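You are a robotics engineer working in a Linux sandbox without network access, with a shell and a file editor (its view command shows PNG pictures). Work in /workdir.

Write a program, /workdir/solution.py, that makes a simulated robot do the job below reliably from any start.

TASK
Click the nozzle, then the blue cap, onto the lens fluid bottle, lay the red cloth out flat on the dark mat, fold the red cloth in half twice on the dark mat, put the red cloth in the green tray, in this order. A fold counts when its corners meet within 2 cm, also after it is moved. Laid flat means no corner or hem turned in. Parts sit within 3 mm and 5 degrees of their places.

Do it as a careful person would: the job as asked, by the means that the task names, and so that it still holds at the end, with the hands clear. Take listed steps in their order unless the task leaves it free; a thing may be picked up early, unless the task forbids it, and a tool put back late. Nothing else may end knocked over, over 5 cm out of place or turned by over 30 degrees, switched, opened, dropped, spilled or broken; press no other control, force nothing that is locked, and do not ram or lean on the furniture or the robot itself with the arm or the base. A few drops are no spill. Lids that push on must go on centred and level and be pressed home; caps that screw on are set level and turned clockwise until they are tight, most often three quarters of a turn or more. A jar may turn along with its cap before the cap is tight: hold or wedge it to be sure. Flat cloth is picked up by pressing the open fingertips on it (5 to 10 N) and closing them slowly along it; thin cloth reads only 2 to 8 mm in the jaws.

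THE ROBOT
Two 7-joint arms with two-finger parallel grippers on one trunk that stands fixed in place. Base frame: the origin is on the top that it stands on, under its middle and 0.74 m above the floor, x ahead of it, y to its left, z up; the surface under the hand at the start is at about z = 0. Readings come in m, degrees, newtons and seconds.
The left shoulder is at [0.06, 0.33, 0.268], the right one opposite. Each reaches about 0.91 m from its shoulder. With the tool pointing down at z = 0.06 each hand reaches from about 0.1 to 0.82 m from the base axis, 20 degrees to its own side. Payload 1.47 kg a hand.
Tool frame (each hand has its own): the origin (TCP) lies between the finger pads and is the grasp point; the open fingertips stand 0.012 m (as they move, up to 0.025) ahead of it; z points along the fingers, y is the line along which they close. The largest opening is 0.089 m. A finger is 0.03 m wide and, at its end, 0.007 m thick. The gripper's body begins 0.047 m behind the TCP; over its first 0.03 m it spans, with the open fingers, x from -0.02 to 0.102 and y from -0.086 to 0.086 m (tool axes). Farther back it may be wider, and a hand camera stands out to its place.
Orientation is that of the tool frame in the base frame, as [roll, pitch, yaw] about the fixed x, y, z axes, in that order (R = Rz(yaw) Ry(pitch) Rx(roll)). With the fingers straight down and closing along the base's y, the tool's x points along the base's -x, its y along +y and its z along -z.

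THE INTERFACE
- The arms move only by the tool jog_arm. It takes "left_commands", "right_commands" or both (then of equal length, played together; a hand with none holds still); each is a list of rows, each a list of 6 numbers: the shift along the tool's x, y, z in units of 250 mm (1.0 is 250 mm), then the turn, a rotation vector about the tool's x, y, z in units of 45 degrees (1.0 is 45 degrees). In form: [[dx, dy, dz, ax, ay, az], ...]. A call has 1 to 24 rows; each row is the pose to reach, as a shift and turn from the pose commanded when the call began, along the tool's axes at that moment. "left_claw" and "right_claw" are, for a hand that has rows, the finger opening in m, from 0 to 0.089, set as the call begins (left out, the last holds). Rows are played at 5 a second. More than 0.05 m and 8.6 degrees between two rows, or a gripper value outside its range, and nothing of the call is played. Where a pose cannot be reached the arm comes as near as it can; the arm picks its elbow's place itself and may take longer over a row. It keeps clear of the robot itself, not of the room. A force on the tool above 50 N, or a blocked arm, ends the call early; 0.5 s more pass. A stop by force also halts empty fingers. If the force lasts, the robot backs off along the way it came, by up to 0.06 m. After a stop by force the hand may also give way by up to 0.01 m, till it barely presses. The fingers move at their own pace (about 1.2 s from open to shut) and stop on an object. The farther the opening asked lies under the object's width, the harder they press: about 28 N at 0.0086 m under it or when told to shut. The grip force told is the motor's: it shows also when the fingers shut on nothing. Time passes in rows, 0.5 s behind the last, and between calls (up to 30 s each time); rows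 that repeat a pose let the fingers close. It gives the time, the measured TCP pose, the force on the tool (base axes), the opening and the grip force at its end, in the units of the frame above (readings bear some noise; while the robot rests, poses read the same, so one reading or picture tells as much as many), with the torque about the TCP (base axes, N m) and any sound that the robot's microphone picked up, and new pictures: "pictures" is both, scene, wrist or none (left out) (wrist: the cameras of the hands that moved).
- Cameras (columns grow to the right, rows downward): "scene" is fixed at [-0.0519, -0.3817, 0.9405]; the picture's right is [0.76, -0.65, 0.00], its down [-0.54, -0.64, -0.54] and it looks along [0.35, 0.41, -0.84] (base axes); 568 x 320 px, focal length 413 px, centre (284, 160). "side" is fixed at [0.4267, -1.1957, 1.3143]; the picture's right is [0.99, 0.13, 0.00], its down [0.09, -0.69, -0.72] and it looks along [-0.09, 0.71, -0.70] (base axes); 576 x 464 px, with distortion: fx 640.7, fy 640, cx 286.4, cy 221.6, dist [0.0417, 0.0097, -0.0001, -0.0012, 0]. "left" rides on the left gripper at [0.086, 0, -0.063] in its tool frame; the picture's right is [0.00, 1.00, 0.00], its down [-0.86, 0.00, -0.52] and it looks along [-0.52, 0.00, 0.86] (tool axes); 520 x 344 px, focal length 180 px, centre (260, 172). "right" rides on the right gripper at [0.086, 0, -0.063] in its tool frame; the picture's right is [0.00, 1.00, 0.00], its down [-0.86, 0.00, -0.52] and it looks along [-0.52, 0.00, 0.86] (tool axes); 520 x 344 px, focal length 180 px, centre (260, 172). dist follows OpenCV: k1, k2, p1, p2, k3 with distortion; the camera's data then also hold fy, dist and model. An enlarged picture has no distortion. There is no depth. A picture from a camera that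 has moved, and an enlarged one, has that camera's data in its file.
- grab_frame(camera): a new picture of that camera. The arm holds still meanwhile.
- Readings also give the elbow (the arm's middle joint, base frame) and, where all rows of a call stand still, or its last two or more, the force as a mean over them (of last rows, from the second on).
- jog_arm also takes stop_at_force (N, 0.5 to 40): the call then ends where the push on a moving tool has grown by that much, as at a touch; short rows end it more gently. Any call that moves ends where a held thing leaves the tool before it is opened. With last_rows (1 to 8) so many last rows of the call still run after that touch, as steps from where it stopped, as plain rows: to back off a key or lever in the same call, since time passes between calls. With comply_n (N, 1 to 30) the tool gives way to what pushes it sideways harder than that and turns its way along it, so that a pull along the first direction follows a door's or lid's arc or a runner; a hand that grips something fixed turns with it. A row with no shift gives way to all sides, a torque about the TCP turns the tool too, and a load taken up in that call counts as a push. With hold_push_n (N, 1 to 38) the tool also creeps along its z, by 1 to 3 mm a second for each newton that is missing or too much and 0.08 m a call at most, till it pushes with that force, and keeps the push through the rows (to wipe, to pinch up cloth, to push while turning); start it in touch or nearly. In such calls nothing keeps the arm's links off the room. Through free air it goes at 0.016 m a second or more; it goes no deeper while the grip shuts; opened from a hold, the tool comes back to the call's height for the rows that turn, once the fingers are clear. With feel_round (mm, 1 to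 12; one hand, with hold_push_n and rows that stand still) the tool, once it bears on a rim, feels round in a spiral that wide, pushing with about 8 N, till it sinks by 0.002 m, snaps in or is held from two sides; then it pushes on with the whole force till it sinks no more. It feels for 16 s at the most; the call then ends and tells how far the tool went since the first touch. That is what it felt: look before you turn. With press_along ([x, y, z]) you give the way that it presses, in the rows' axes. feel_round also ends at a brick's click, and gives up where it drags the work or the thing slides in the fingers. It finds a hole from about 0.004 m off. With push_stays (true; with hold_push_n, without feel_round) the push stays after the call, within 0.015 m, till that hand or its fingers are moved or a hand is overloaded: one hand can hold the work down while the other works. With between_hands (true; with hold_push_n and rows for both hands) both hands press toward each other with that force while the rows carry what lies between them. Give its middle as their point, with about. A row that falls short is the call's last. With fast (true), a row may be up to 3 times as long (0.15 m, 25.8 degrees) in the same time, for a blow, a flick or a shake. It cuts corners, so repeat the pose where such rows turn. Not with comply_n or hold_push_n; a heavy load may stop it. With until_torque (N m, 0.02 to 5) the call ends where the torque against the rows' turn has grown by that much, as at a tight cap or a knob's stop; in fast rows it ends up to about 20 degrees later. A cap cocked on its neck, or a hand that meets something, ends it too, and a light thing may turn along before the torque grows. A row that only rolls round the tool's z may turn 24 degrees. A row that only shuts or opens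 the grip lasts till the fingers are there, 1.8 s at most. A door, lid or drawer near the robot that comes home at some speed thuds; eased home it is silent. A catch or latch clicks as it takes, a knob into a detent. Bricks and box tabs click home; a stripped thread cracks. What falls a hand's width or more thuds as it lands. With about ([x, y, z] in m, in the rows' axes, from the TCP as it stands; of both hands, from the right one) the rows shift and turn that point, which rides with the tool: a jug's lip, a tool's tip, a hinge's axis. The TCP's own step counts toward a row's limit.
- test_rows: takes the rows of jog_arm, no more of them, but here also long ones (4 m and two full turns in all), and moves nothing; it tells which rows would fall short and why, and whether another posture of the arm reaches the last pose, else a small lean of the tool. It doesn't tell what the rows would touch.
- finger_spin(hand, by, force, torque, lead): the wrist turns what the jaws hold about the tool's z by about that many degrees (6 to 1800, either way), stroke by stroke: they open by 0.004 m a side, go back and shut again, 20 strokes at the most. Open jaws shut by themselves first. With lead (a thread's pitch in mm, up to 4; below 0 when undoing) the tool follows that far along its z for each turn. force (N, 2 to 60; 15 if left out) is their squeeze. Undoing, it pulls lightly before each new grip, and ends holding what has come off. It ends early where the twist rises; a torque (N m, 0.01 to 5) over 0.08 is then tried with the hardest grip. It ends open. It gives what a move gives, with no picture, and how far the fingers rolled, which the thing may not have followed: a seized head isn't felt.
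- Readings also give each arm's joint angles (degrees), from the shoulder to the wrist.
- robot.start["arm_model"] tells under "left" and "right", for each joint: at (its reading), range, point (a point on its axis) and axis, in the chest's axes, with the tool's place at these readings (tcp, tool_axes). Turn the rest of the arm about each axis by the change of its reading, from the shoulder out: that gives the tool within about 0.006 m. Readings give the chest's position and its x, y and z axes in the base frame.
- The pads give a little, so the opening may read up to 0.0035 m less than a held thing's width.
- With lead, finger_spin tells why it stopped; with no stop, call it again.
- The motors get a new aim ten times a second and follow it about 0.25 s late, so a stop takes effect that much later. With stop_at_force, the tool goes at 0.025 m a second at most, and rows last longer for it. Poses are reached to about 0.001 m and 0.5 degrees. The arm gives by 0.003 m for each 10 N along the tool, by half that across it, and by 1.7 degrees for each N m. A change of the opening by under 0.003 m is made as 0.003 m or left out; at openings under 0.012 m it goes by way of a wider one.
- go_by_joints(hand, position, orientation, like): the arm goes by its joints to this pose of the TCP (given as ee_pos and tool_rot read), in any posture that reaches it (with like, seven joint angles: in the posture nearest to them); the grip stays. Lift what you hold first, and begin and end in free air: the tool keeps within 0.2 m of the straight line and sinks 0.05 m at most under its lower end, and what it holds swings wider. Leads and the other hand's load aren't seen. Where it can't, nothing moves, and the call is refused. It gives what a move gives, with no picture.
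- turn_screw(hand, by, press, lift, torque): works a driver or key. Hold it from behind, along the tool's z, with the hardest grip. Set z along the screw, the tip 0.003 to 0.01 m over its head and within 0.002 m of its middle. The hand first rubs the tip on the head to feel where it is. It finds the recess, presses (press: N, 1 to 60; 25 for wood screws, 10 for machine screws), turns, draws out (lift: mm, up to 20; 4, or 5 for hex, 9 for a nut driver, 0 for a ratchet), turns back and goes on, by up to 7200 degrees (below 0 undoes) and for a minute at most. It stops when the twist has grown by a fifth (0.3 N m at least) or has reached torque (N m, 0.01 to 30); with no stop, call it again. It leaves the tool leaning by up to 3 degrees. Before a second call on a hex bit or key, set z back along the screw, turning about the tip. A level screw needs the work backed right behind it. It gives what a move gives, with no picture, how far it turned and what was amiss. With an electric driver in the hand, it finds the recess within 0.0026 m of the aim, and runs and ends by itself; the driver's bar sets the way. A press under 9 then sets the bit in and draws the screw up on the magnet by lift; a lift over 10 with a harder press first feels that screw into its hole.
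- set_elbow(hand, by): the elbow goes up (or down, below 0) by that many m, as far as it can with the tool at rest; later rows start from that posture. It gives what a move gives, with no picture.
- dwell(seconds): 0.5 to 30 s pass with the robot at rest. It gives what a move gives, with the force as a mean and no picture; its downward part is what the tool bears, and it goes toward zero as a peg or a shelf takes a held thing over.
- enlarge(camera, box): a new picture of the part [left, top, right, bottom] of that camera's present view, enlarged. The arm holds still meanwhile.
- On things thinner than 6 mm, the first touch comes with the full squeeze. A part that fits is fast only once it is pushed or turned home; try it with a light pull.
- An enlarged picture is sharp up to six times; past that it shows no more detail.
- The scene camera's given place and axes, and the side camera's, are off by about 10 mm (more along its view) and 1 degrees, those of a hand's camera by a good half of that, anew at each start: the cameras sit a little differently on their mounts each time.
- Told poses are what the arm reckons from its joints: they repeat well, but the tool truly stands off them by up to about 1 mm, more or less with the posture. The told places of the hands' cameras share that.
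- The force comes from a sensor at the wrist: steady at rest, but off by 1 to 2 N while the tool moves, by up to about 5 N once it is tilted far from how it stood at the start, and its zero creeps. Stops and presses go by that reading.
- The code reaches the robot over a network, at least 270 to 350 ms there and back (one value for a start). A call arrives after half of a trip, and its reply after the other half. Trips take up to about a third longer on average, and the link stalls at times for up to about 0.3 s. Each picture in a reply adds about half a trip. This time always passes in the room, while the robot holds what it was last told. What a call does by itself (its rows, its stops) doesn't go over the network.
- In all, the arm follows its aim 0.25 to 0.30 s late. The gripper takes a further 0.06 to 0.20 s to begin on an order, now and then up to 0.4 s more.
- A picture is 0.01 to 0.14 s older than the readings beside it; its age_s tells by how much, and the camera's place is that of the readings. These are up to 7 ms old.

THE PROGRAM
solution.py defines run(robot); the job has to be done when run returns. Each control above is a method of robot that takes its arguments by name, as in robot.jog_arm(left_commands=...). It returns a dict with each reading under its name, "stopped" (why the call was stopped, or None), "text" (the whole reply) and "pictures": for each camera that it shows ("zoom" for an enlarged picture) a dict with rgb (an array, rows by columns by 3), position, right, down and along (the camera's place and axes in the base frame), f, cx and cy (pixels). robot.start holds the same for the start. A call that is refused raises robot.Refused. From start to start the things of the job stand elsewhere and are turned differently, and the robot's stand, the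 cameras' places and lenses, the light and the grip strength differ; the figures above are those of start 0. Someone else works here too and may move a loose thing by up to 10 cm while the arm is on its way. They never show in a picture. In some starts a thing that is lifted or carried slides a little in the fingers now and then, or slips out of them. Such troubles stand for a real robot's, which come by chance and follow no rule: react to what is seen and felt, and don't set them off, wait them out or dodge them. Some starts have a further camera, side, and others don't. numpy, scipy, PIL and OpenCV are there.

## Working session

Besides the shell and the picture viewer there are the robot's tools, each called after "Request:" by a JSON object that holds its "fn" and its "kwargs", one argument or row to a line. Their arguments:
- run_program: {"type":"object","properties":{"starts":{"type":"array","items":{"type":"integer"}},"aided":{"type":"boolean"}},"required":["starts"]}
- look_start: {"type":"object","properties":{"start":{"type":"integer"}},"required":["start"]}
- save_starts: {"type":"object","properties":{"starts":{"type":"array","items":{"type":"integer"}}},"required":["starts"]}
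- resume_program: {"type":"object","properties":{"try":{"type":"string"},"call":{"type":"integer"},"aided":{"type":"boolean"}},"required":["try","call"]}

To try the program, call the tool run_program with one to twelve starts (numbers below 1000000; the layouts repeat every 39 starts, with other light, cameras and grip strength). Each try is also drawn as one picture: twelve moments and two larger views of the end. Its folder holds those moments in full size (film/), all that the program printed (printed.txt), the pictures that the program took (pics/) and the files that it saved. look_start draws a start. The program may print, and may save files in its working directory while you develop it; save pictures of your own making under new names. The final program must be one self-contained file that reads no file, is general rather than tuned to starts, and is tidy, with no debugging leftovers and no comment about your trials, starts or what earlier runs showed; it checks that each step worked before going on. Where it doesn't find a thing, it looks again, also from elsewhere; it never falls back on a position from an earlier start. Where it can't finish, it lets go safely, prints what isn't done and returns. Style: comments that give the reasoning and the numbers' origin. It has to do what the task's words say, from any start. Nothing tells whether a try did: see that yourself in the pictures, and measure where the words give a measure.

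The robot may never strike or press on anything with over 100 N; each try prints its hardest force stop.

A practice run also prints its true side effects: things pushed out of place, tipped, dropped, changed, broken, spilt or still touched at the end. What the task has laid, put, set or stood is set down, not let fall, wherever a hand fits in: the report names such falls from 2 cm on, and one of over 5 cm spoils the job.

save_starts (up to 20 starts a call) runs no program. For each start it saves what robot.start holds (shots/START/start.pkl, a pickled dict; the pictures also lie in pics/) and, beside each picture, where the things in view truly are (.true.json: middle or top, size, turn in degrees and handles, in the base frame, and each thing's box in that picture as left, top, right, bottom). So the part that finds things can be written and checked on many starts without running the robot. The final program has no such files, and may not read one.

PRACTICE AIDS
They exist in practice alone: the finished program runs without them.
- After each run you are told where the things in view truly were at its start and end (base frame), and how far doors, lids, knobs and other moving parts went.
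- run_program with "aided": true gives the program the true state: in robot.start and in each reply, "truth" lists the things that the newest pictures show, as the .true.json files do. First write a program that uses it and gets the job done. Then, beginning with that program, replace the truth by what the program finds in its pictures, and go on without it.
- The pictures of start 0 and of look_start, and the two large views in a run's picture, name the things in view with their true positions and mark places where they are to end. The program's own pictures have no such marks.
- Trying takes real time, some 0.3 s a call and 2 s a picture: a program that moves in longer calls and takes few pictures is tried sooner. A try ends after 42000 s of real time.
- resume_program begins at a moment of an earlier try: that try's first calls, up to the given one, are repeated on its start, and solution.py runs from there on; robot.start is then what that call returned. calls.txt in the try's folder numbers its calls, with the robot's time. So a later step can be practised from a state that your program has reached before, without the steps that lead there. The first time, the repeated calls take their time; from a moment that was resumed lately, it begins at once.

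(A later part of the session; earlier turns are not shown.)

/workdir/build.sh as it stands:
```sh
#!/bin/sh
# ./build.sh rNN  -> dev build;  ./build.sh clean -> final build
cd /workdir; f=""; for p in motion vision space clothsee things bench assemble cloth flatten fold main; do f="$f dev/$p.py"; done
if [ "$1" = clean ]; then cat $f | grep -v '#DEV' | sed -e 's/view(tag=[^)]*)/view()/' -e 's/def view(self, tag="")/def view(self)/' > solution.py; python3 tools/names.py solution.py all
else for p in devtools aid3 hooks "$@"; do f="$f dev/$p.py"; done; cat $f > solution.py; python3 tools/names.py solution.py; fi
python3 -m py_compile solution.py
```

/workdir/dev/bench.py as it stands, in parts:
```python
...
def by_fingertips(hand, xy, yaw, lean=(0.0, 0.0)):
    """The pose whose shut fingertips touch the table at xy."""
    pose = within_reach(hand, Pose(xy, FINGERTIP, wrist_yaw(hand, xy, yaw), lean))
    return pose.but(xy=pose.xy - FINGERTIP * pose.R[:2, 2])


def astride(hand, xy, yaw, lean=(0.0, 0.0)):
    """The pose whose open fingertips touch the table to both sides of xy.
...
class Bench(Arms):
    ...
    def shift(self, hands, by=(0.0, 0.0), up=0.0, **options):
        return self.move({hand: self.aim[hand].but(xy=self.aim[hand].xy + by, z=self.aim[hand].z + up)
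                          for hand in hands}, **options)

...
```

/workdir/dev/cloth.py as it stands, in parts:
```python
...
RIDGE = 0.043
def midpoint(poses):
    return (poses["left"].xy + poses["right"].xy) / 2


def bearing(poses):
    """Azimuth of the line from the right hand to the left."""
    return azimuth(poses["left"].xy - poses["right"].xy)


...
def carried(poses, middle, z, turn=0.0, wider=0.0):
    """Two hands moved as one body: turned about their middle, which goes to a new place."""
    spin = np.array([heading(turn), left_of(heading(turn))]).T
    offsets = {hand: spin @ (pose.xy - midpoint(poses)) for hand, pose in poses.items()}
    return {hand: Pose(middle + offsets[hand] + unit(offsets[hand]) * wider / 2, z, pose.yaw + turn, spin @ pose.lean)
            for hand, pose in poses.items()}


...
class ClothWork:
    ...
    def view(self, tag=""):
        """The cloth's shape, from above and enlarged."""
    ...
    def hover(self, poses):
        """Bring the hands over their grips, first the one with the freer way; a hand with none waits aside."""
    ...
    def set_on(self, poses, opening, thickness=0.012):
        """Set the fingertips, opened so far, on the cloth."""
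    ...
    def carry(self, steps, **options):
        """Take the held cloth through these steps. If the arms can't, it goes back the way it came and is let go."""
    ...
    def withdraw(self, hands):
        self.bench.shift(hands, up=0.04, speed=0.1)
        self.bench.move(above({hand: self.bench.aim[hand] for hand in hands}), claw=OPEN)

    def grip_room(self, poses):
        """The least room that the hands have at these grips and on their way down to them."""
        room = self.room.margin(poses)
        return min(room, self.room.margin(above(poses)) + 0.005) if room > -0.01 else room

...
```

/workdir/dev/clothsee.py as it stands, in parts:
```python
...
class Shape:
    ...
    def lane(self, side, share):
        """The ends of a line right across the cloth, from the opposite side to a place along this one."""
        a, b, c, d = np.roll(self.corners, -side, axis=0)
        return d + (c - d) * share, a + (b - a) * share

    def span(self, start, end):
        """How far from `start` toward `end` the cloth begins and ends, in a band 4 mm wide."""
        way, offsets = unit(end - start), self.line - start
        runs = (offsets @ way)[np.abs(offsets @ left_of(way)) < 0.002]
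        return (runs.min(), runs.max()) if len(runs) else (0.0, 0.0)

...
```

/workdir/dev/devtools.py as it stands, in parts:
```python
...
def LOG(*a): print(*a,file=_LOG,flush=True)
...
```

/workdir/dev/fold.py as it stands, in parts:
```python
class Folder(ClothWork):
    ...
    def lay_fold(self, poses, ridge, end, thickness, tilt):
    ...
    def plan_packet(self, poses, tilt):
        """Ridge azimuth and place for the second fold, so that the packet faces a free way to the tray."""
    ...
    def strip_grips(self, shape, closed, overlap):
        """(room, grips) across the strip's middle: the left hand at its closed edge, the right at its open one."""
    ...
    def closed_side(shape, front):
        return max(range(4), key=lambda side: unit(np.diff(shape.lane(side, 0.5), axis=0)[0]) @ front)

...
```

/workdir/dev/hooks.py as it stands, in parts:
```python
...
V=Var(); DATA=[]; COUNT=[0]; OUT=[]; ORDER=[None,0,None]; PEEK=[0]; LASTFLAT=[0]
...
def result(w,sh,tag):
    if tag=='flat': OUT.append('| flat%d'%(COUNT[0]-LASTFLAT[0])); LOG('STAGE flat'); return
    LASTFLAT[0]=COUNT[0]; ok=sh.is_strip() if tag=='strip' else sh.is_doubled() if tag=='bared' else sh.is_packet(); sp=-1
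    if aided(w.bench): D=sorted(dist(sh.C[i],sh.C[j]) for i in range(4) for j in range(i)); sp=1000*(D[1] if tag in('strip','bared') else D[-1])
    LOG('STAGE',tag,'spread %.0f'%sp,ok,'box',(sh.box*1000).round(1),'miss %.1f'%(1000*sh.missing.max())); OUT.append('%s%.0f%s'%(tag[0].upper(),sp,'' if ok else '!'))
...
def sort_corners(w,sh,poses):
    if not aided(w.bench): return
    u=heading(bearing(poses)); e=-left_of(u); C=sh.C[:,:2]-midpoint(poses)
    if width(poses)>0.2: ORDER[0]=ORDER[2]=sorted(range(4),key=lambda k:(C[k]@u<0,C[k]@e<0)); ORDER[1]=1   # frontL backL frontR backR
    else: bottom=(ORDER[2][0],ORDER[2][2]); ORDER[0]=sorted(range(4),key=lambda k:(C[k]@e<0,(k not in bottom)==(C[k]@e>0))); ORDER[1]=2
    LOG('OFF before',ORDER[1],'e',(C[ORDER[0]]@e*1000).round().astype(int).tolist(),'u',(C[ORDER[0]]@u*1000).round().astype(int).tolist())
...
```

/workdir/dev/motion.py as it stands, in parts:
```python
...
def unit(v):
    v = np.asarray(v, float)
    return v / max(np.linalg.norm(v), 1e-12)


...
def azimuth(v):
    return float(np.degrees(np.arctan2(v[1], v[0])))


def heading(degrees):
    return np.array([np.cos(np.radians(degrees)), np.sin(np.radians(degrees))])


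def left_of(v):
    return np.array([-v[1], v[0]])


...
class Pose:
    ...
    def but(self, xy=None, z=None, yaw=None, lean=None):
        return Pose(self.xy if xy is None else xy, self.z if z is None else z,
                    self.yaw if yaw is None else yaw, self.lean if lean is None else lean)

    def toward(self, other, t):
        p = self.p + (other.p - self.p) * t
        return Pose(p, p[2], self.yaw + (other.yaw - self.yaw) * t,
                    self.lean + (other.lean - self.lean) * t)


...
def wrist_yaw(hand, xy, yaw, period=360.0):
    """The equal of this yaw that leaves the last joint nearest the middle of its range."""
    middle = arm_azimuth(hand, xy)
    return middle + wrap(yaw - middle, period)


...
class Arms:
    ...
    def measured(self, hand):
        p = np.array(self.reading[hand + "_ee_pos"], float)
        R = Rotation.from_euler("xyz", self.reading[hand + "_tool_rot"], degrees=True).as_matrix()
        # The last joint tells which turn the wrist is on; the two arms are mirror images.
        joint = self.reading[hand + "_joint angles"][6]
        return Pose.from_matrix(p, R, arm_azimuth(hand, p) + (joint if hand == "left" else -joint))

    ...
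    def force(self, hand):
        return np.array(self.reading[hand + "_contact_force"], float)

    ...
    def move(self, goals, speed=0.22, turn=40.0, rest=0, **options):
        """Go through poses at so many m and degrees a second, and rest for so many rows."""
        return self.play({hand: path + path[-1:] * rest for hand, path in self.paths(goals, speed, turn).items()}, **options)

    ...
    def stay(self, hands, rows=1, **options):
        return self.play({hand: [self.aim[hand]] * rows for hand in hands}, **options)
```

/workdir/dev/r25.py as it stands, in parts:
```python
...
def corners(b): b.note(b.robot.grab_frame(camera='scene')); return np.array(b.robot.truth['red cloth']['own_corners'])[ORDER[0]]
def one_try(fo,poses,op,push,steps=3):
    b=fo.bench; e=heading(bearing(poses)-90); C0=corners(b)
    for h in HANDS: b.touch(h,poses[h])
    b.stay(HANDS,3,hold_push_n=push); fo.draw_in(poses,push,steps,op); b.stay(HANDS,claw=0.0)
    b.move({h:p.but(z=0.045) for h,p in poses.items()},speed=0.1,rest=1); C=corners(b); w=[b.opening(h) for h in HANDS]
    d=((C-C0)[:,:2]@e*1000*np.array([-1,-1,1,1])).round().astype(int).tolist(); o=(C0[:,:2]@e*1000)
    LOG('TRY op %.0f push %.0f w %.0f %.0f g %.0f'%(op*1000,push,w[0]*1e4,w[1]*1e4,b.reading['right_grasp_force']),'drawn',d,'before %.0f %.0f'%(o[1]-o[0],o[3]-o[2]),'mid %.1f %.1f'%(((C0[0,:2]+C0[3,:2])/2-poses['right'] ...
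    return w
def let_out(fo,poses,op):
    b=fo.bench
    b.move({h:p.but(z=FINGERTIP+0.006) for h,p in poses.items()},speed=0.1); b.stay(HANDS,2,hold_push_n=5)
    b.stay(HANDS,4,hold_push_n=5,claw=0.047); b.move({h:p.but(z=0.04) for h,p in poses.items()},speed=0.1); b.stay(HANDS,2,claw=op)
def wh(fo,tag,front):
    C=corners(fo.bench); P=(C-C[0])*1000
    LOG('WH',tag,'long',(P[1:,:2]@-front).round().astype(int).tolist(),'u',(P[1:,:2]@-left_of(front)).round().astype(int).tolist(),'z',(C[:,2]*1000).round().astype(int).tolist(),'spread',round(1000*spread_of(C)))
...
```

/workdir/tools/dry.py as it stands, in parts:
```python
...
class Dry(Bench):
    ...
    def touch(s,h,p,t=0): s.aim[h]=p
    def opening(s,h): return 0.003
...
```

```bash
cd /workdir && cat > dev/r26.py <<'E'
def probe(fo,shape,front,depths,hand='left',F=5):
    b=fo.bench; k=fo.closed_side(shape,front); a,c=shape.lane(k,0.5); e=-unit(c-a); u=left_of(e); u=u*np.sign(u@-left_of(front))
    near=shape.line[(shape.line-shape.middle)@(e+u)>0.10]; tip=e*(near@e).max()+u*(near@u).max(); d=unit(e+u)
    C=corners(b); LOG('WH corners in',[(round(1000*(tip-q[:2])@e),round(1000*(tip-q[:2])@u)) for q in C])
    at=lambda c: by_fingertips(hand,tip-d*(c/1414-0.007),azimuth(d)+90).but(yaw=wrist_yaw(hand,tip,azimuth(d)+90,180))
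    fo.hover({hand:at(depths[0])}); b.move({hand:at(depths[0]).but(z=0.045)},claw=0.0,rest=3); out=[]
    for c in depths:
        b.move({hand:at(c).but(z=0.04)},speed=0.08,rest=1); b.touch(hand,at(c)); b.stay([hand],4,hold_push_n=F); z=b.measured(hand).z; f=b.force(hand)[2]
        b.stay([hand],4,hold_push_n=2.5*F); out.append((c,round(z*1000,1),round(f,1),round(b.measured(hand).z*1000,1),round(b.force(hand)[2],1)))
        b.shift([hand],up=0.016,speed=0.08)
    LOG('WH probe',out); fo.withdraw([hand])
def scoop2(fo,poses,outs,op,push,thick=0.018):
    b=fo.bench; shut={h:p.but(xy=p.xy-outs*(op-0.0055)/2) for h,p in poses.items()}
    fo.hover(poses); fo.set_on(poses,op,thick); b.stay(poses,3,hold_push_n=push)
    for share in (0.33,0.67,1.0): b.move({h:p.toward(shut[h],share).but(z=b.aim[h].z) for h,p in poses.items()},rest=1,hold_push_n=push,claw=op-share*(op-0.0055))
    fo.shut(poses); return shut
def edge_grips(fo,shape,front,depth,op,tilt=0):
    k=fo.closed_side(shape,front); ends=[]; n=shape.sides[k]
    for share in (1-0.016/n,0.016/n):
        a,c=shape.lane(k,share); ends.append(a+unit(c-a)*shape.span(a,c)[1])
    along=unit(ends[0]-ends[1]); out=-left_of(along); options=[]
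    for lean,f1,f2 in np.ndindex(6,2,2):
        poses={'left':astride('left',ends[0]+out*(op/2-depth),azimuth(along)+180*f1,-along*(2+4*lean)*(n<0.2)-out*tilt),'right':astride('right',ends[1]+out*(op/2-depth),azimuth(along)+180*f2,-out*tilt)}
        room=fo.grip_room(poses); options.append((min(room,0.008)-lean/1000+f2/2000-f1/2000,room,poses))
    _,room,poses=max(options,key=lambda o:o[0]); LOG('WH edge room %.3f'%room); return poses,out
def relay(fo,shape,front,depth,op,push,tilt):
    poses,out=edge_grips(fo,shape,front,depth,op,tilt); shut=scoop2(fo,poses,out,op,push); b=fo.bench; LOG('WH relay w',b.opening('left'),b.opening('right'))
    shut={h:p.but(lean=p.lean+out*tilt) for h,p in shut.items()}
    plan=next(filter(None,(fo.plan_packet(shut,t) for t in (40,25,15,0))),None)
    fo.carry([carried(shut,midpoint(shut)-out*0.04,0.10)],speed=0.08); return fo.lay_fold(shut,*plan)
def experiment(fo,closed,s):
    b=fo.bench; shape=fo.view(tag='strip'); V.now['bare']=(0,0,0.028)
    room,poses=fo.strip_grips(shape,closed,s.get('ov',0.028)); plan=next(filter(None,(fo.plan_packet(poses,t) for t in (40,25,15,0))),None)
    ORDER[2]=sorted(range(4),key=lambda k:((shape.C[k,:2]-midpoint(poses))@heading(bearing(poses)-90)<0,shape.C[k,2])); sort_corners(fo,shape,poses)
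    fo.hover(poses); b.move({h:p.but(z=0.04) for h,p in poses.items()},claw=RIDGE,rest=2)
    for k in range(s['n']):
        w=one_try(fo,poses,RIDGE,7)
        if s['lo']<=w[1]<=s['hi'] and 0.0008<w[0]<0.006: break
        let_out(fo,poses,RIDGE)
    else: return
    fo.trail=[]; fo.carry([carried(poses,midpoint(poses),0.085)],speed=0.08,rest=1); front=fo.front=fo.lay_fold(poses,*plan)
    shape=fo.view(tag='packet'); result(fo,shape,'packet'); wh(fo,'packet',front); LOG('WH call',b.robot.n)
    probe(fo,shape,front,(-20,8,14,20,26,40,60))
    for a in s['relays']:
        front=relay(fo,shape,front,*a); shape=fo.view(tag='packet'); result(fo,shape,'packet'); wh(fo,'packet',front)
E
./build.sh r23 r25 r26 res2
cat > queue.txt <<'E'
n=10,lo=.0034,hi=.006,relays=((.03,.042,5,6),)
E
```

```text
(no output)
```

Request:
{"fn": "resume_program", "kwargs": {
  "try": "051_start10",
  "call": 119,
  "aided": true
}}

```text
start 10: the program ran to its end; ended at 476 s after 136 calls; force stops 0; side effects: none; picture: runs/058_start10/film.png
truly, at the start (base frame, m): lens fluid bottle middle [0.244, -0.098, 0.037], turned -67.0 degrees; white dropper nozzle middle [0.056, -0.167, 0.014], turned -65.0 degrees; blue dropper cap middle [0.172, -0.03, 0.01], turned 47.0 degrees; red cloth middle [0.238, -0.243, 0.017], its own corners [[0.153, -0.178, 0.005], [0.189, -0.248, 0.001], [0.229, -0.37, 0.001], [0.372, -0.255, 0.001]], 31% lying open; dark mat top [0.355, 0.23, 0.0], turned 90.0 degrees; cloth tray top [0.526, -0.136, 0.004], turned -94.0 degrees; pegged wooden platter middle [0.255, -0.57, 0.019], turned -90.0 degrees; iron carousel foot middle [0.265, -0.825, 0.042], turned -90.0 degrees; red spindle knob middle [0.07, -0.665, 0.01],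 turned 90.0 degrees; grey lens cup middle [0.07, -0.755, 0.011], turned 90.0 degrees; brass collar middle [0.07, -0.585, 0.004], turned 90.0 degrees; green tray middle [0.526, -0.136, 0.011], turned -94.0 degrees; nylon glide ring middle [0.07, -0.495, 0.006], turned 90.0 degrees; yellow-taped lens middle [0.265, -0.99, 0.024], turned -70.0 degrees; blue-taped lens middle [0.165, -0.99, 0.029], turned -80.0 degrees
truly, at the end (base frame, m): lens fluid bottle middle [0.244, -0.098, 0.037], turned -67.0 degrees; white dropper nozzle middle [0.056, -0.167, 0.014], turned -65.0 degrees; blue dropper cap middle [0.172, -0.03, 0.01], turned 47.0 degrees; red cloth middle [0.374, 0.315, 0.006], its own corners [[0.29, 0.376, 0.001], [0.295, 0.376, 0.002], [0.287, 0.359, 0.006], [0.362, 0.291, 0.001]], 27% lying open; dark mat top [0.355, 0.23, 0.0], turned 90.0 degrees; cloth tray top [0.526, -0.136, 0.004], turned -94.0 degrees; green tray middle [0.526, -0.136, 0.011], turned -94.0 degrees; pegged wooden platter middle [0.255, -0.57, 0.019], turned -90.0 degrees; folded green t-shirt middle [0.255, 0.601, 0.03], turned -89.0 degrees
n=10,lo=.0034,hi=.006,relays=((.03,.042,5,6),)
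P120! P111! t475
```

```bash
cd /workdir; grep -h "^WH\|^TRY\|^STAGE\|^OFF" runs/058_start10/log.txt; ls runs/058_start10 | head -50; wc -l dev/*.py
```

```text
OFF before 2 e [150, 143, -147, -142] u [-70, -72, -70, -69]
TRY op 43 push 7 w 30 19 g 28 drawn [9, 14, 19, 15] before -7 5 mid 4.0 -1.8
TRY op 43 push 7 w 23 19 g 28 drawn [12, 11, 12, 10] before -12 0 mid 5.3 -0.8
TRY op 43 push 7 w 23 42 g 7 drawn [21, 26, 16, 16] before -10 -0 mid 3.4 -1.6
OFF hung 2 e [1, 48, -30, -12] u [-73, -42, -71, -66] z [32, 67, 43, 34] top 0.181 spread 87
OFF laid 2 e [-149, -40, -146, -148] u [-72, -24, -70, -68] z [1, 1, 6, 2] top 0.026 spread 120
OFF released 2 e [-143, -33, -138, -142] u [-71, -24, -70, -67] z [1, 1, 6, 2] top 0.033 spread 120
STAGE packet spread 120 False box [152.8 160.4] miss 10.9
WH packet long [-111, -5, -1] u [-48, -1, -4] z [1, 1, 6, 2] spread 120
WH call 65
WH corners in [(2, 2), (112, 52), (7, 4), (3, 6)]
WH probe [(-20, np.float64(24.7), np.float64(4.3), np.float64(24.5), np.float64(13.7)), (8, np.float64(24.3), np.float64(6.0), np.float64(24.3), np.float64(12.8)), (14, np.float64(26.0), np.float64(4.9), np.float64(26.0), np.float64(8.2)), (20, np.float64(26.7), np.float64(5.4), np.float64(26.1), np.float64(10.3)), (26, np.float64(26.7), np.float64(4.2), np.float64(26.4), np.float64(20.5)), (40, np.float64(26.7), np.float64(3.7), np.float64(26.6), np.float64(7.4)), (60, np.float64(26.9), np.float64(3.5), np.float64(26.7), np.float64(16.2))]
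WH edge room 0.012
WH relay w 0.0027 0.0103
OFF hung 2 e [-24, 15, -49, -25] u [-63, -69, -72, -58] z [39, 122, 67, 42] top 0.2 spread 92
OFF laid 2 e [-150, -45, -135, -148] u [-60, -21, -69, -55] z [1, 1, 6, 2] top 0.041 spread 111
OFF released 2 e [-143, -38, -128, -141] u [-60, -21, -69, -55] z [1, 1, 6, 2] top 0.029 spread 111
STAGE packet spread 111 False box [152.1 167. ] miss 9.1
WH packet long [-104, -15, -2] u [-39, 9, -5] z [1, 1, 6, 2] spread 111
calls.txt
data.pkl
film
film.png
log.txt
pics
printed.txt
solution.py
v_01strip.jpg
v_02packet.jpg
v_03packet.jpg
    37 dev/aid.py
    13 dev/aid2.py
    33 dev/aid3.py
   347 dev/assemble.py
   344 dev/assemble_v4.py
   147 dev/bench.py
   126 dev/bench_v4.py
   207 dev/cloth.py
   176 dev/cloth_v2.py
   184 dev/cloth_v3.py
   179 dev/cloth_v4.py
   208 dev/cloth_v5.py
   213 dev/cloth_v6.py
   152 dev/clothsee.py
    40 dev/devtools.py
    23 dev/e1.py
    24 dev/e2.py
    24 dev/e3.py
    18 dev/e4.py
   388 dev/flatten.py
   284 dev/flatten_v2.py
   302 dev/flatten_v4.py
   319 dev/flatten_v5.py
   363 dev/flatten_v6.py
   370 dev/flatten_v7.py
   281 dev/fold.py
    86 dev/fold2x.py
   281 dev/fold_v10.py
   173 dev/fold_v2.py
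   193 dev/fold_v3.py
   247 dev/fold_v4.py
   256 dev/fold_v5.py
   251 dev/fold_v6.py
   247 dev/fold_v7.py
   265 dev/fold_v8.py
   248 dev/fold_v9.py
    55 dev/hooks.py
    92 dev/lib0.py
    60 dev/main.py
   233 dev/motion.py
   215 dev/motion_v4.py
   410 dev/old_cloth.py
    34 dev/r10.py
    17 dev/r11.py
    46 dev/r12.py
     9 dev/r13.py
    26 dev/r14.py
    57 dev/r15.py
    48 dev/r16.py
    34 dev/r17.py
    37 dev/r18.py
    42 dev/r19.py
    52 dev/r20.py
    78 dev/r21.py
     2 dev/r22.py
    40 dev/r23.py
    28 dev/r24.py
    44 dev/r25.py
    45 dev/r26.py
     3 dev/r6.py
     9 dev/r7.py
    27 dev/r8.py
    43 dev/r9.py
    21 dev/res.py
    20 dev/res2.py
    77 dev/space.py
    75 dev/space_v4.py
   137 dev/things.py
   226 dev/vision.py
    37 dev/x1.py
    18 dev/x2.py
    34 dev/x3.py
    56 dev/x4.py
   133 dev/x5.py
   110 dev/x6.py
    69 dev/x7.py
    34 dev/xbase.py
  9882 total
```

```bash
cd /workdir; cat dev/fold.py dev/main.py
```

```text
class Folder(ClothWork):
    """Folds the flat cloth twice and takes it to the tray.

    Each fold pinches the middle line at both ends and lifts it: the halves then hang face to face,
    corner on corner, and are drawn down onto the mat together.
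    """

    def __init__(self, bench):
        super().__init__(bench)
        self.folded = []    # the ends of the closed edge, while the cloth lies as a strip

    def fold_path(self, poses, ridge, end, thickness, tilt):
        """Two-hand poses that lift a pinched ridge, turn it to an azimuth and lay it down at `end`.

        Where the layers bend out of the jaws, the upper ones take the shorter way and so stick out
        behind. The fingers are therefore tipped back at the end, which lessens that bend.
        """
        way, turn, middle = heading(ridge - 90), wrap(ridge - bearing(poses)), midpoint(poses)
        hang = [carried(poses, middle + (end - way * 0.235 - middle) * t, 0.20, turn * t) for t in np.linspace(0, 1, 4)]
        # The fingertips' distance before the ridge's last place, their height and their share of the tilt.
        lay = ((0.235, 0.165, 0), (0.225, 0.135, 0), (0.16, 0.115, 0), (0.065, thickness + 0.03, 1), (0.022, thickness + 0.003, 1))
        lay = [{hand: tipped(pose, -way * tilt * share, height) for hand, pose in carried(poses, end - way * before, 0, turn).items()}
               for before, height, share in lay]
        # Going on a little with the jaws ajar, the rear finger brushes the ridge down.
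        return hang, lay, {hand: pose.but(xy=pose.xy + way * 0.033, z=pose.z + 0.004) for hand, pose in lay[-1].items()}

    def lay_fold(self, poses, ridge, end, thickness, tilt):
        bench, way = self.bench, heading(ridge - 90)
        hang, lay, brush = self.fold_path(poses, ridge, end, thickness, tilt)
        self.carry(hang + lay[:1], speed=0.1, turn=25, rest=3)
        offsets(self, "hung", way)  #DEV
        self.carry(lay[1:], speed=0.12, turn=30, rest=1)
        offsets(self, "laid", way)  #DEV
        bench.stay(HANDS, 2, claw=0.022)
        bench.move(by_hand([brush, carried(brush, midpoint(brush), 0.09)]), speed=0.08)
        bench.move(above(carried(hang[-1], midpoint(brush) - way * 0.04, CLEAR)))
        offsets(self, "released", way)  #DEV
        self.room.things["cloth"] = end - way * SIDE / 4
        return way

    def strip_places(self):
        """Ridge azimuths and places for the first fold that keep the strip on the mat and free, best first."""
        mat, places = self.room.mat, []
        # The strip is left aslant, so that for the second fold the hands stand side by side.
        for ridge in (105, 115, 125, 133):
            for middle in mat.middle + np.mgrid[-0.04:0.09:0.02, -0.09:0.08:0.02].reshape(2, -1).T:
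                strip = Rectangle(middle, ridge, (SIDE, SIDE / 2))
                rim = np.linspace(strip.corners(), np.roll(strip.corners(), 1, axis=0), 6)
                if mat.outside(rim).max() < -0.015 and self.room.tray.outside(rim).min() > 0.025 \
                        and strip.outside(self.room.things["bottle"]) > 0.06:
                    places.append((dist(middle, (0.41, 0.14)) + abs(ridge - 125) / 300, ridge, middle))
        return [(ridge, middle + heading(ridge - 90) * SIDE / 4) for _, ridge, middle in sorted(places, key=lambda p: p[0])]

    def plan_strip(self, shape, tilt):
        """Grips, ridge azimuth and place for the first fold, or None."""
        grips = []
        for side in range(4):
            start, end = shape.lane(side, 0.5)
            across = unit(end - start)
            first, last = shape.span(start, end)
            ends = [start + across * run for run in (last - 0.015, first + 0.015)]
            for flips in ((0, 180), (180, 180), (0, 0), (180, 0)):
                poses = {hand: astride(hand, xy, azimuth(across) + flip) for hand, xy, flip in zip(HANDS, ends, flips)}
                if abs(wrap(azimuth(across) - 115)) < 70 and self.grip_room(poses) > 0.002:
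                    grips.append(poses)
        for ridge, end in self.strip_places():
            for poses in sorted(grips, key=lambda poses: abs(wrap(bearing(poses) - ridge))):
                hang, lay, brush = self.fold_path(poses, ridge, end, 0.006, tilt)
                if all(self.path_room([step]) > 0.001 for step in (brush, lay[0], lay[2], hang[0])):
                    return poses, ridge, end
        return None

    def fold_once(self, shape):
        """Fold the flat cloth to a strip; returns the direction of its closed edge, or None."""
        for tilt in (35, 20, 0):
            plan = self.plan_strip(shape, tilt)
            if plan is not None:
                break
        else:
            return None
        poses, ridge, end = plan
        LOG("FOLD1", ridge, end, round(bearing(poses)), "tilt", tilt); sort_corners(self, shape, poses)  #DEV
        mark(self, [p.xy for p in poses.values()], "fold1")  #DEV
        self.hover(poses)
        self.set_on(poses, RIDGE)
        self.raise_ridge(poses, 7, 3)
        self.shut(HANDS)
        if not self.ridges():
            return None
        self.carry([carried(poses, midpoint(poses), 0.10)], speed=0.1, rest=1)
        offsets(self, "tent", heading(bearing(poses) - 90))  #DEV
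        return self.lay_fold(carried(poses, midpoint(poses), 0.10, wider=0.003), ridge, end, 0.006, tilt)

    def raise_ridge(self, poses, push, steps):
        """Hands that stand on the cloth press and close on it. One that gets nothing tries again, more firmly."""
        bench = self.bench
        for more in (0, 5, 10):
            if more:
                bench.shift(poses, up=0.015)
                self.set_on(poses, RIDGE + 0.002)
            bench.stay(poses, 3, hold_push_n=push + more)
            self.draw_in(poses, push + more, steps)
            bench.stay(poses, claw=0.0)
            LOG("RAISE", more, [(h, bench.opening(h)) for h in poses])  #DEV
            poses = {hand: pose for hand, pose in poses.items() if hand not in self.holding(poses)}
            if not poses:
                break

    def ridges(self):
        """Whether both hands hold a ridge, with no cloth wedged flat across their jaws; if not, they let go."""
        if all(0.0008 <= self.bench.opening(hand) < 0.006 for hand in HANDS):
            return True
        self.unpinch(HANDS, over=0.006, opening=0.045)
        return False

    def plan_packet(self, poses, tilt):
        """Ridge azimuth and place for the second fold, so that the packet faces a free way to the tray."""
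        mat, tray, options = self.room.mat, self.room.tray, []
        for ridge in range(-10, 50, 5):
            way = heading(ridge - 90)
            for middle in mat.middle + np.mgrid[-0.10:0.14:0.03, -0.15:0.12:0.03].reshape(2, -1).T:
                packet = Rectangle(middle, ridge, (SIDE / 2, SIDE / 2))
                end, course = middle + way * SIDE / 4, azimuth(tray.middle - middle)
                route = np.linspace(middle - way * 0.12, tray.middle, 12)
                if mat.outside(packet.corners()).max() > -0.015 or tray.outside(end) < 0.09 or mat.outside(route[0]) > 0:
                    continue
                near = np.linalg.norm(route - self.room.things["bottle"], axis=1).min()
                cost = abs(wrap(course - azimuth(way))) + 0.5 * abs(wrap(course - tray.yaw, 90)) \
                    + 40 * dist(middle, tray.middle) + 2000 * max(0, 0.14 - near) + 1.3 * max(0, 25 - ridge)
                options.append((cost, ridge, end))
        for cost, ridge, end in sorted(options, key=lambda option: option[0]):
            hang, lay, brush = self.fold_path(poses, ridge, end, 0.012, tilt)
            if all(self.path_room([step]) > 0.002 for step in [brush] + lay[::-1] + hang):
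                LOG("PACKET cost %.0f" % cost, ridge, end, "turn %.0f" % wrap(azimuth(tray.middle - end) - ridge + 90), "tilt", tilt)  #DEV
                return ridge, end, 0.012, tilt
        return None

    def strip_line(self, shape, closed, share=0.5):
        """The middles of the strip's open and closed edge."""
        start, end = shape.lane(self.closed_side(shape, closed), share)
        return [start + unit(end - start) * run for run in shape.span(start, end)]

    def strip_grips(self, shape, closed, overlap):
        """(room, grips) across the strip's middle: the left hand at its closed edge, the right at its open one."""
        hem, edge = self.strip_line(shape, closed)
        across, options = unit(edge - hem), []
        for lean, flip in np.ndindex(6, 2):
            # The hands stand only 0.14 m apart, so the left one leans away.
            poses = {"left": astride("left", edge - across * 0.015, azimuth(across), -across * (2 + 4 * lean)),
                     "right": astride("right", hem + across * (overlap - 0.015), azimuth(across) + 180 * flip)}
            room = self.grip_room(poses)
            options.append((min(room, 0.008) - lean / 1000 + flip / 2000, room, poses))
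        return max(options, key=lambda option: option[0])[1:]

    def bare_hem(self, shape, closed):
        """Pinch the upper layer alone and draw it back from the open edge, so that the lower hem lies bare."""
        hem, edge = self.strip_line(shape, closed)
        across = unit(edge - hem)
        inset, back = V.now["bare"][:2]
        pose = max((astride("right", hem + across * inset, azimuth(across) + flip) for flip in (180, 0)),
                   key=lambda pose: min(self.grip_room({"right": pose}), 0.005))
        mark(self, [pose.xy], "bare")  #DEV
        self.hover({"right": pose})
        self.nip({"right": pose}, RIDGE, 6, 0)
        self.bench.shift(["right"], across * back, speed=0.04, rest=1)
        peek(self, "back")  #DEV
        self.unpinch(["right"], over=0.006, opening=RIDGE + 0.002)

    def fold_again(self, shape, closed):
        """Fold the strip to a packet; returns the direction of the new closed edge, or None."""
        room, poses = self.strip_grips(shape, closed, V.now["bare"][2])
        plan = next(filter(None, (self.plan_packet(poses, tilt) for tilt in (40, 25, 15, 0))), None)
        LOG("FOLD2", "room %.3f" % room, "lean", [p.lean.round() for p in poses.values()], "ridge %.0f" % bearing(poses)); sort_corners(self, shape, poses)  #DEV
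        if room < -0.003 or plan is None:
            return None
        mark(self, [p.xy for p in poses.values()], "fold2")  #DEV
        self.hover(poses)
        self.set_on(poses, RIDGE)
        peek(self, "set")  #DEV
        self.raise_ridge(poses, 7, 3)
        offsets(self, "drawn", heading(bearing(poses) - 90))  #DEV
        self.shut(HANDS)
        if not self.ridges():
            return None
        self.carry([carried(poses, midpoint(poses), 0.085)], speed=0.08, rest=1)
        offsets(self, "tent", heading(bearing(poses) - 90)); peek(self, "tent")  #DEV
        return self.lay_fold(poses, *plan)

    def fold_twice(self, shape):
        """Fold the flat cloth to a neat packet; returns its shape and the direction of its closed edge, or None."""
        self.folded = []
        closed = self.fold_once(shape)
        if closed is None:
            return None
        V.turn("bare", BARE)  #DEV
        for count in range(4):
            shape = self.view(tag="strip")
            side = self.closed_side(shape, closed)
            self.folded = list(np.roll(shape.corners, -side, axis=0)[:2])
            result(self, shape, "strip" if count == 0 else "bared")  #DEV
            if not (shape.is_doubled() if count else shape.is_strip()):
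                return None
            if count == 0 and V.now["bare"][1]:
                sort_corners(self, shape, self.strip_grips(shape, closed, 0.004)[1])  #DEV
                self.bare_hem(shape, closed)
                continue
            front = self.fold_again(shape, closed)
            if front is not None:
                shape, self.folded = self.view(tag="packet"), []
                result(self, shape, "packet")  #DEV
                return (shape, front) if shape.is_packet() else None
        return None

    @staticmethod
    def closed_side(shape, front):
        return max(range(4), key=lambda side: unit(np.diff(shape.lane(side, 0.5), axis=0)[0]) @ front)

    def tray_path(self, grip, front, length, tilt):
        """Poses that draw a packet, held at its front and so long behind the grip, low over the tray's rim."""
        tray, way = self.room.tray, unit(self.room.tray.middle - grip.xy)
        turn, path = wrap(azimuth(way) - azimuth(front)), []
        for xy in np.linspace(grip.xy, tray.middle + way * (length / 2 - 0.018), 16)[1:]:
            # Lower than 0.08 m the packet snags on the rim and takes the light tray along.
            run, coming = dist(xy, grip.xy), (xy - tray.middle) @ way < 0
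            z = min(0.05 + run * 0.6, np.interp(tray.outside(xy), (-0.1, -0.04), (0.05, 0.10)) if coming else 0.05)
            pose = Pose(xy, z, grip.yaw + turn * (1 - np.exp(-run / 0.1)))
            path.append(self.room.off_wall("right", tipped(pose, -way * tilt * min(run / 0.15, 1), z - FINGERTIP)))
        return path[:-1] + [path[-1].but(z=path[-1].z - 0.005)], way

    def to_tray(self, shape, front, depth=0.02):
        """Take the packet by the middle of its closed edge and draw it into the tray; returns that way, or None."""
        bench, hand = self.bench, "right"
        back, edge = shape.lane(self.closed_side(shape, front), 0.5)
        front = unit(edge - back)
        first, last = shape.span(back, edge)
        opening, options = 0.03, []
        for turn, tilt in itertools.product((90, -90), (35, 20, 0)):
            # One finger stands off the cloth and scoops the edge up against the other, which stays where it is.
            pose = astride(hand, back + front * (last - depth + opening / 2), azimuth(front) + turn, -front * 10)
            shut = pose.but(xy=pose.xy - front * (opening - 0.0055) / 2)
            path, way = self.tray_path(shut, front, (shut.xy - back) @ front - first, tilt)
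            room = min(self.room.margin({hand: step}) for step in [pose] + path)
            options.append((min(room, 0.003) + room / 100 + tilt / 20000, room, pose, shut, path, way, tilt))
        _, room, pose, shut, path, way, tilt = max(options, key=lambda option: option[0])
        mark(self, [pose.xy], "carry"); LOG("CARRY room %.3f" % room, "tilt", tilt, "lean", path[-1].lean)  #DEV
        if room < -0.005:
            return None
        offsets(self, "c0", front)  #DEV
        self.hover({hand: pose})
        self.set_on({hand: pose}, opening, 0.018)
        bench.stay([hand], 2, hold_push_n=4)
        for share in (0.5, 1.0):
            bench.move({hand: pose.toward(shut, share).but(z=bench.aim[hand].z)},
                       rest=1, hold_push_n=4, claw=opening - share * (opening - 0.0055))
        if not self.shut([hand]):
            self.unpinch([hand])
            return None
        offsets(self, "c1", front)  #DEV
        self.carry([{hand: step} for step in path], speed=0.06, rest=1)
        offsets(self, "c2", way)  #DEV
        bench.stay([hand], 2, claw=0.022)
        clear = path[-1].but(xy=path[-1].xy + way * 0.02, z=path[-1].z + 0.002)
        bench.move({hand: [self.room.off_wall(hand, step) for step in (clear, clear.but(z=CLEAR, lean=(0, 0)))]}, speed=0.1)
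        offsets(self, "c3", way)  #DEV
        self.room.things["cloth"] = path[-1].xy - way * 0.06
        return way

    def stow(self, shape, front):
        """Put the packet in the tray. True if it lies there, still neat."""
        self.bench.find_tray()
        for depth in (0.02, 0.026, 0.032):
            way = self.to_tray(shape, front, depth)
            shape = self.view(tag="tray" if way is not None else "packet")
            if way is not None:
                result(self, shape, "tray")  #DEV
                return shape.is_packet() and self.room.tray.outside(shape.line).max() < 0.005
            if not shape.is_packet():
                break
        return False


def cloth_into_tray(bench, done):
    """Lay the cloth flat, fold it and stow it. A fold that comes out askew is opened and made anew."""
    flattener, folder, folded = Flattener(bench), Folder(bench), None
    for _ in range(10):
        del done[2:]
        shape = flattener.lay_flat(folded)
        done.append(STEPS[2])
        result(folder, shape, "flat")  #DEV
        try:
            packet = folder.fold_twice(shape)
            if packet is not None and again(bench): packet = None  #DEV
            if packet is not None:
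                done.append(STEPS[3])
                if folder.stow(*packet):
                    return done.append(STEPS[4])
        except Setback as setback:
            print("Trying again:", setback)
        folded = folder.folded
    raise Failed("the cloth's corners would not meet")


def clear_hands(bench):
    """Set down whatever a hand still holds, and take both hands up and aside."""
    for hand in HANDS:
        try:
            if 0.0006 < bench.opening(hand) < 0.03:
                bench.touch(hand, bench.aim[hand])
                bench.stay([hand], 2, claw=0.045)
            bench.rise([hand], max(CLEAR, bench.aim[hand].z))
        except bench.robot.Refused as refusal:
            print(f"The {hand} hand can't rise: {refusal}")
    for hand in HANDS:
        bench.park(hand)


STEPS = ("click the nozzle onto the bottle", "click the blue cap on", "lay the cloth out flat",
         "fold the cloth twice", "put the cloth in the tray")


def run(robot):
    robot = Spy(robot)  #DEV
    bench, done = Bench(robot), []
    try:
        bench.survey()
        assembler = Assembler(bench)
        for part, step in zip((NOZZLE, CAP), STEPS):
            if skip_assembly(bench): done.append(step); continue  #DEV
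            assembler.fit(part)
            check(assembler, "DONE")  #DEV
            done.append(step)
        # The search for the cloth begins on the right hand's side of the table.
        bench.room.things["cloth"] = bench.room.mat.middle + (-0.1, -0.45)
        cloth_into_tray(bench, done)
    except (Failed, robot.Refused) as problem:
        print(f"Stopped: {problem}. Not done: {'; '.join(STEPS[len(done):])}.")
    except Exception: LOG("EXC", traceback.format_exc()); print("BUG")  #DEV
    clear_hands(bench)
    finish(bench)  #DEV
```

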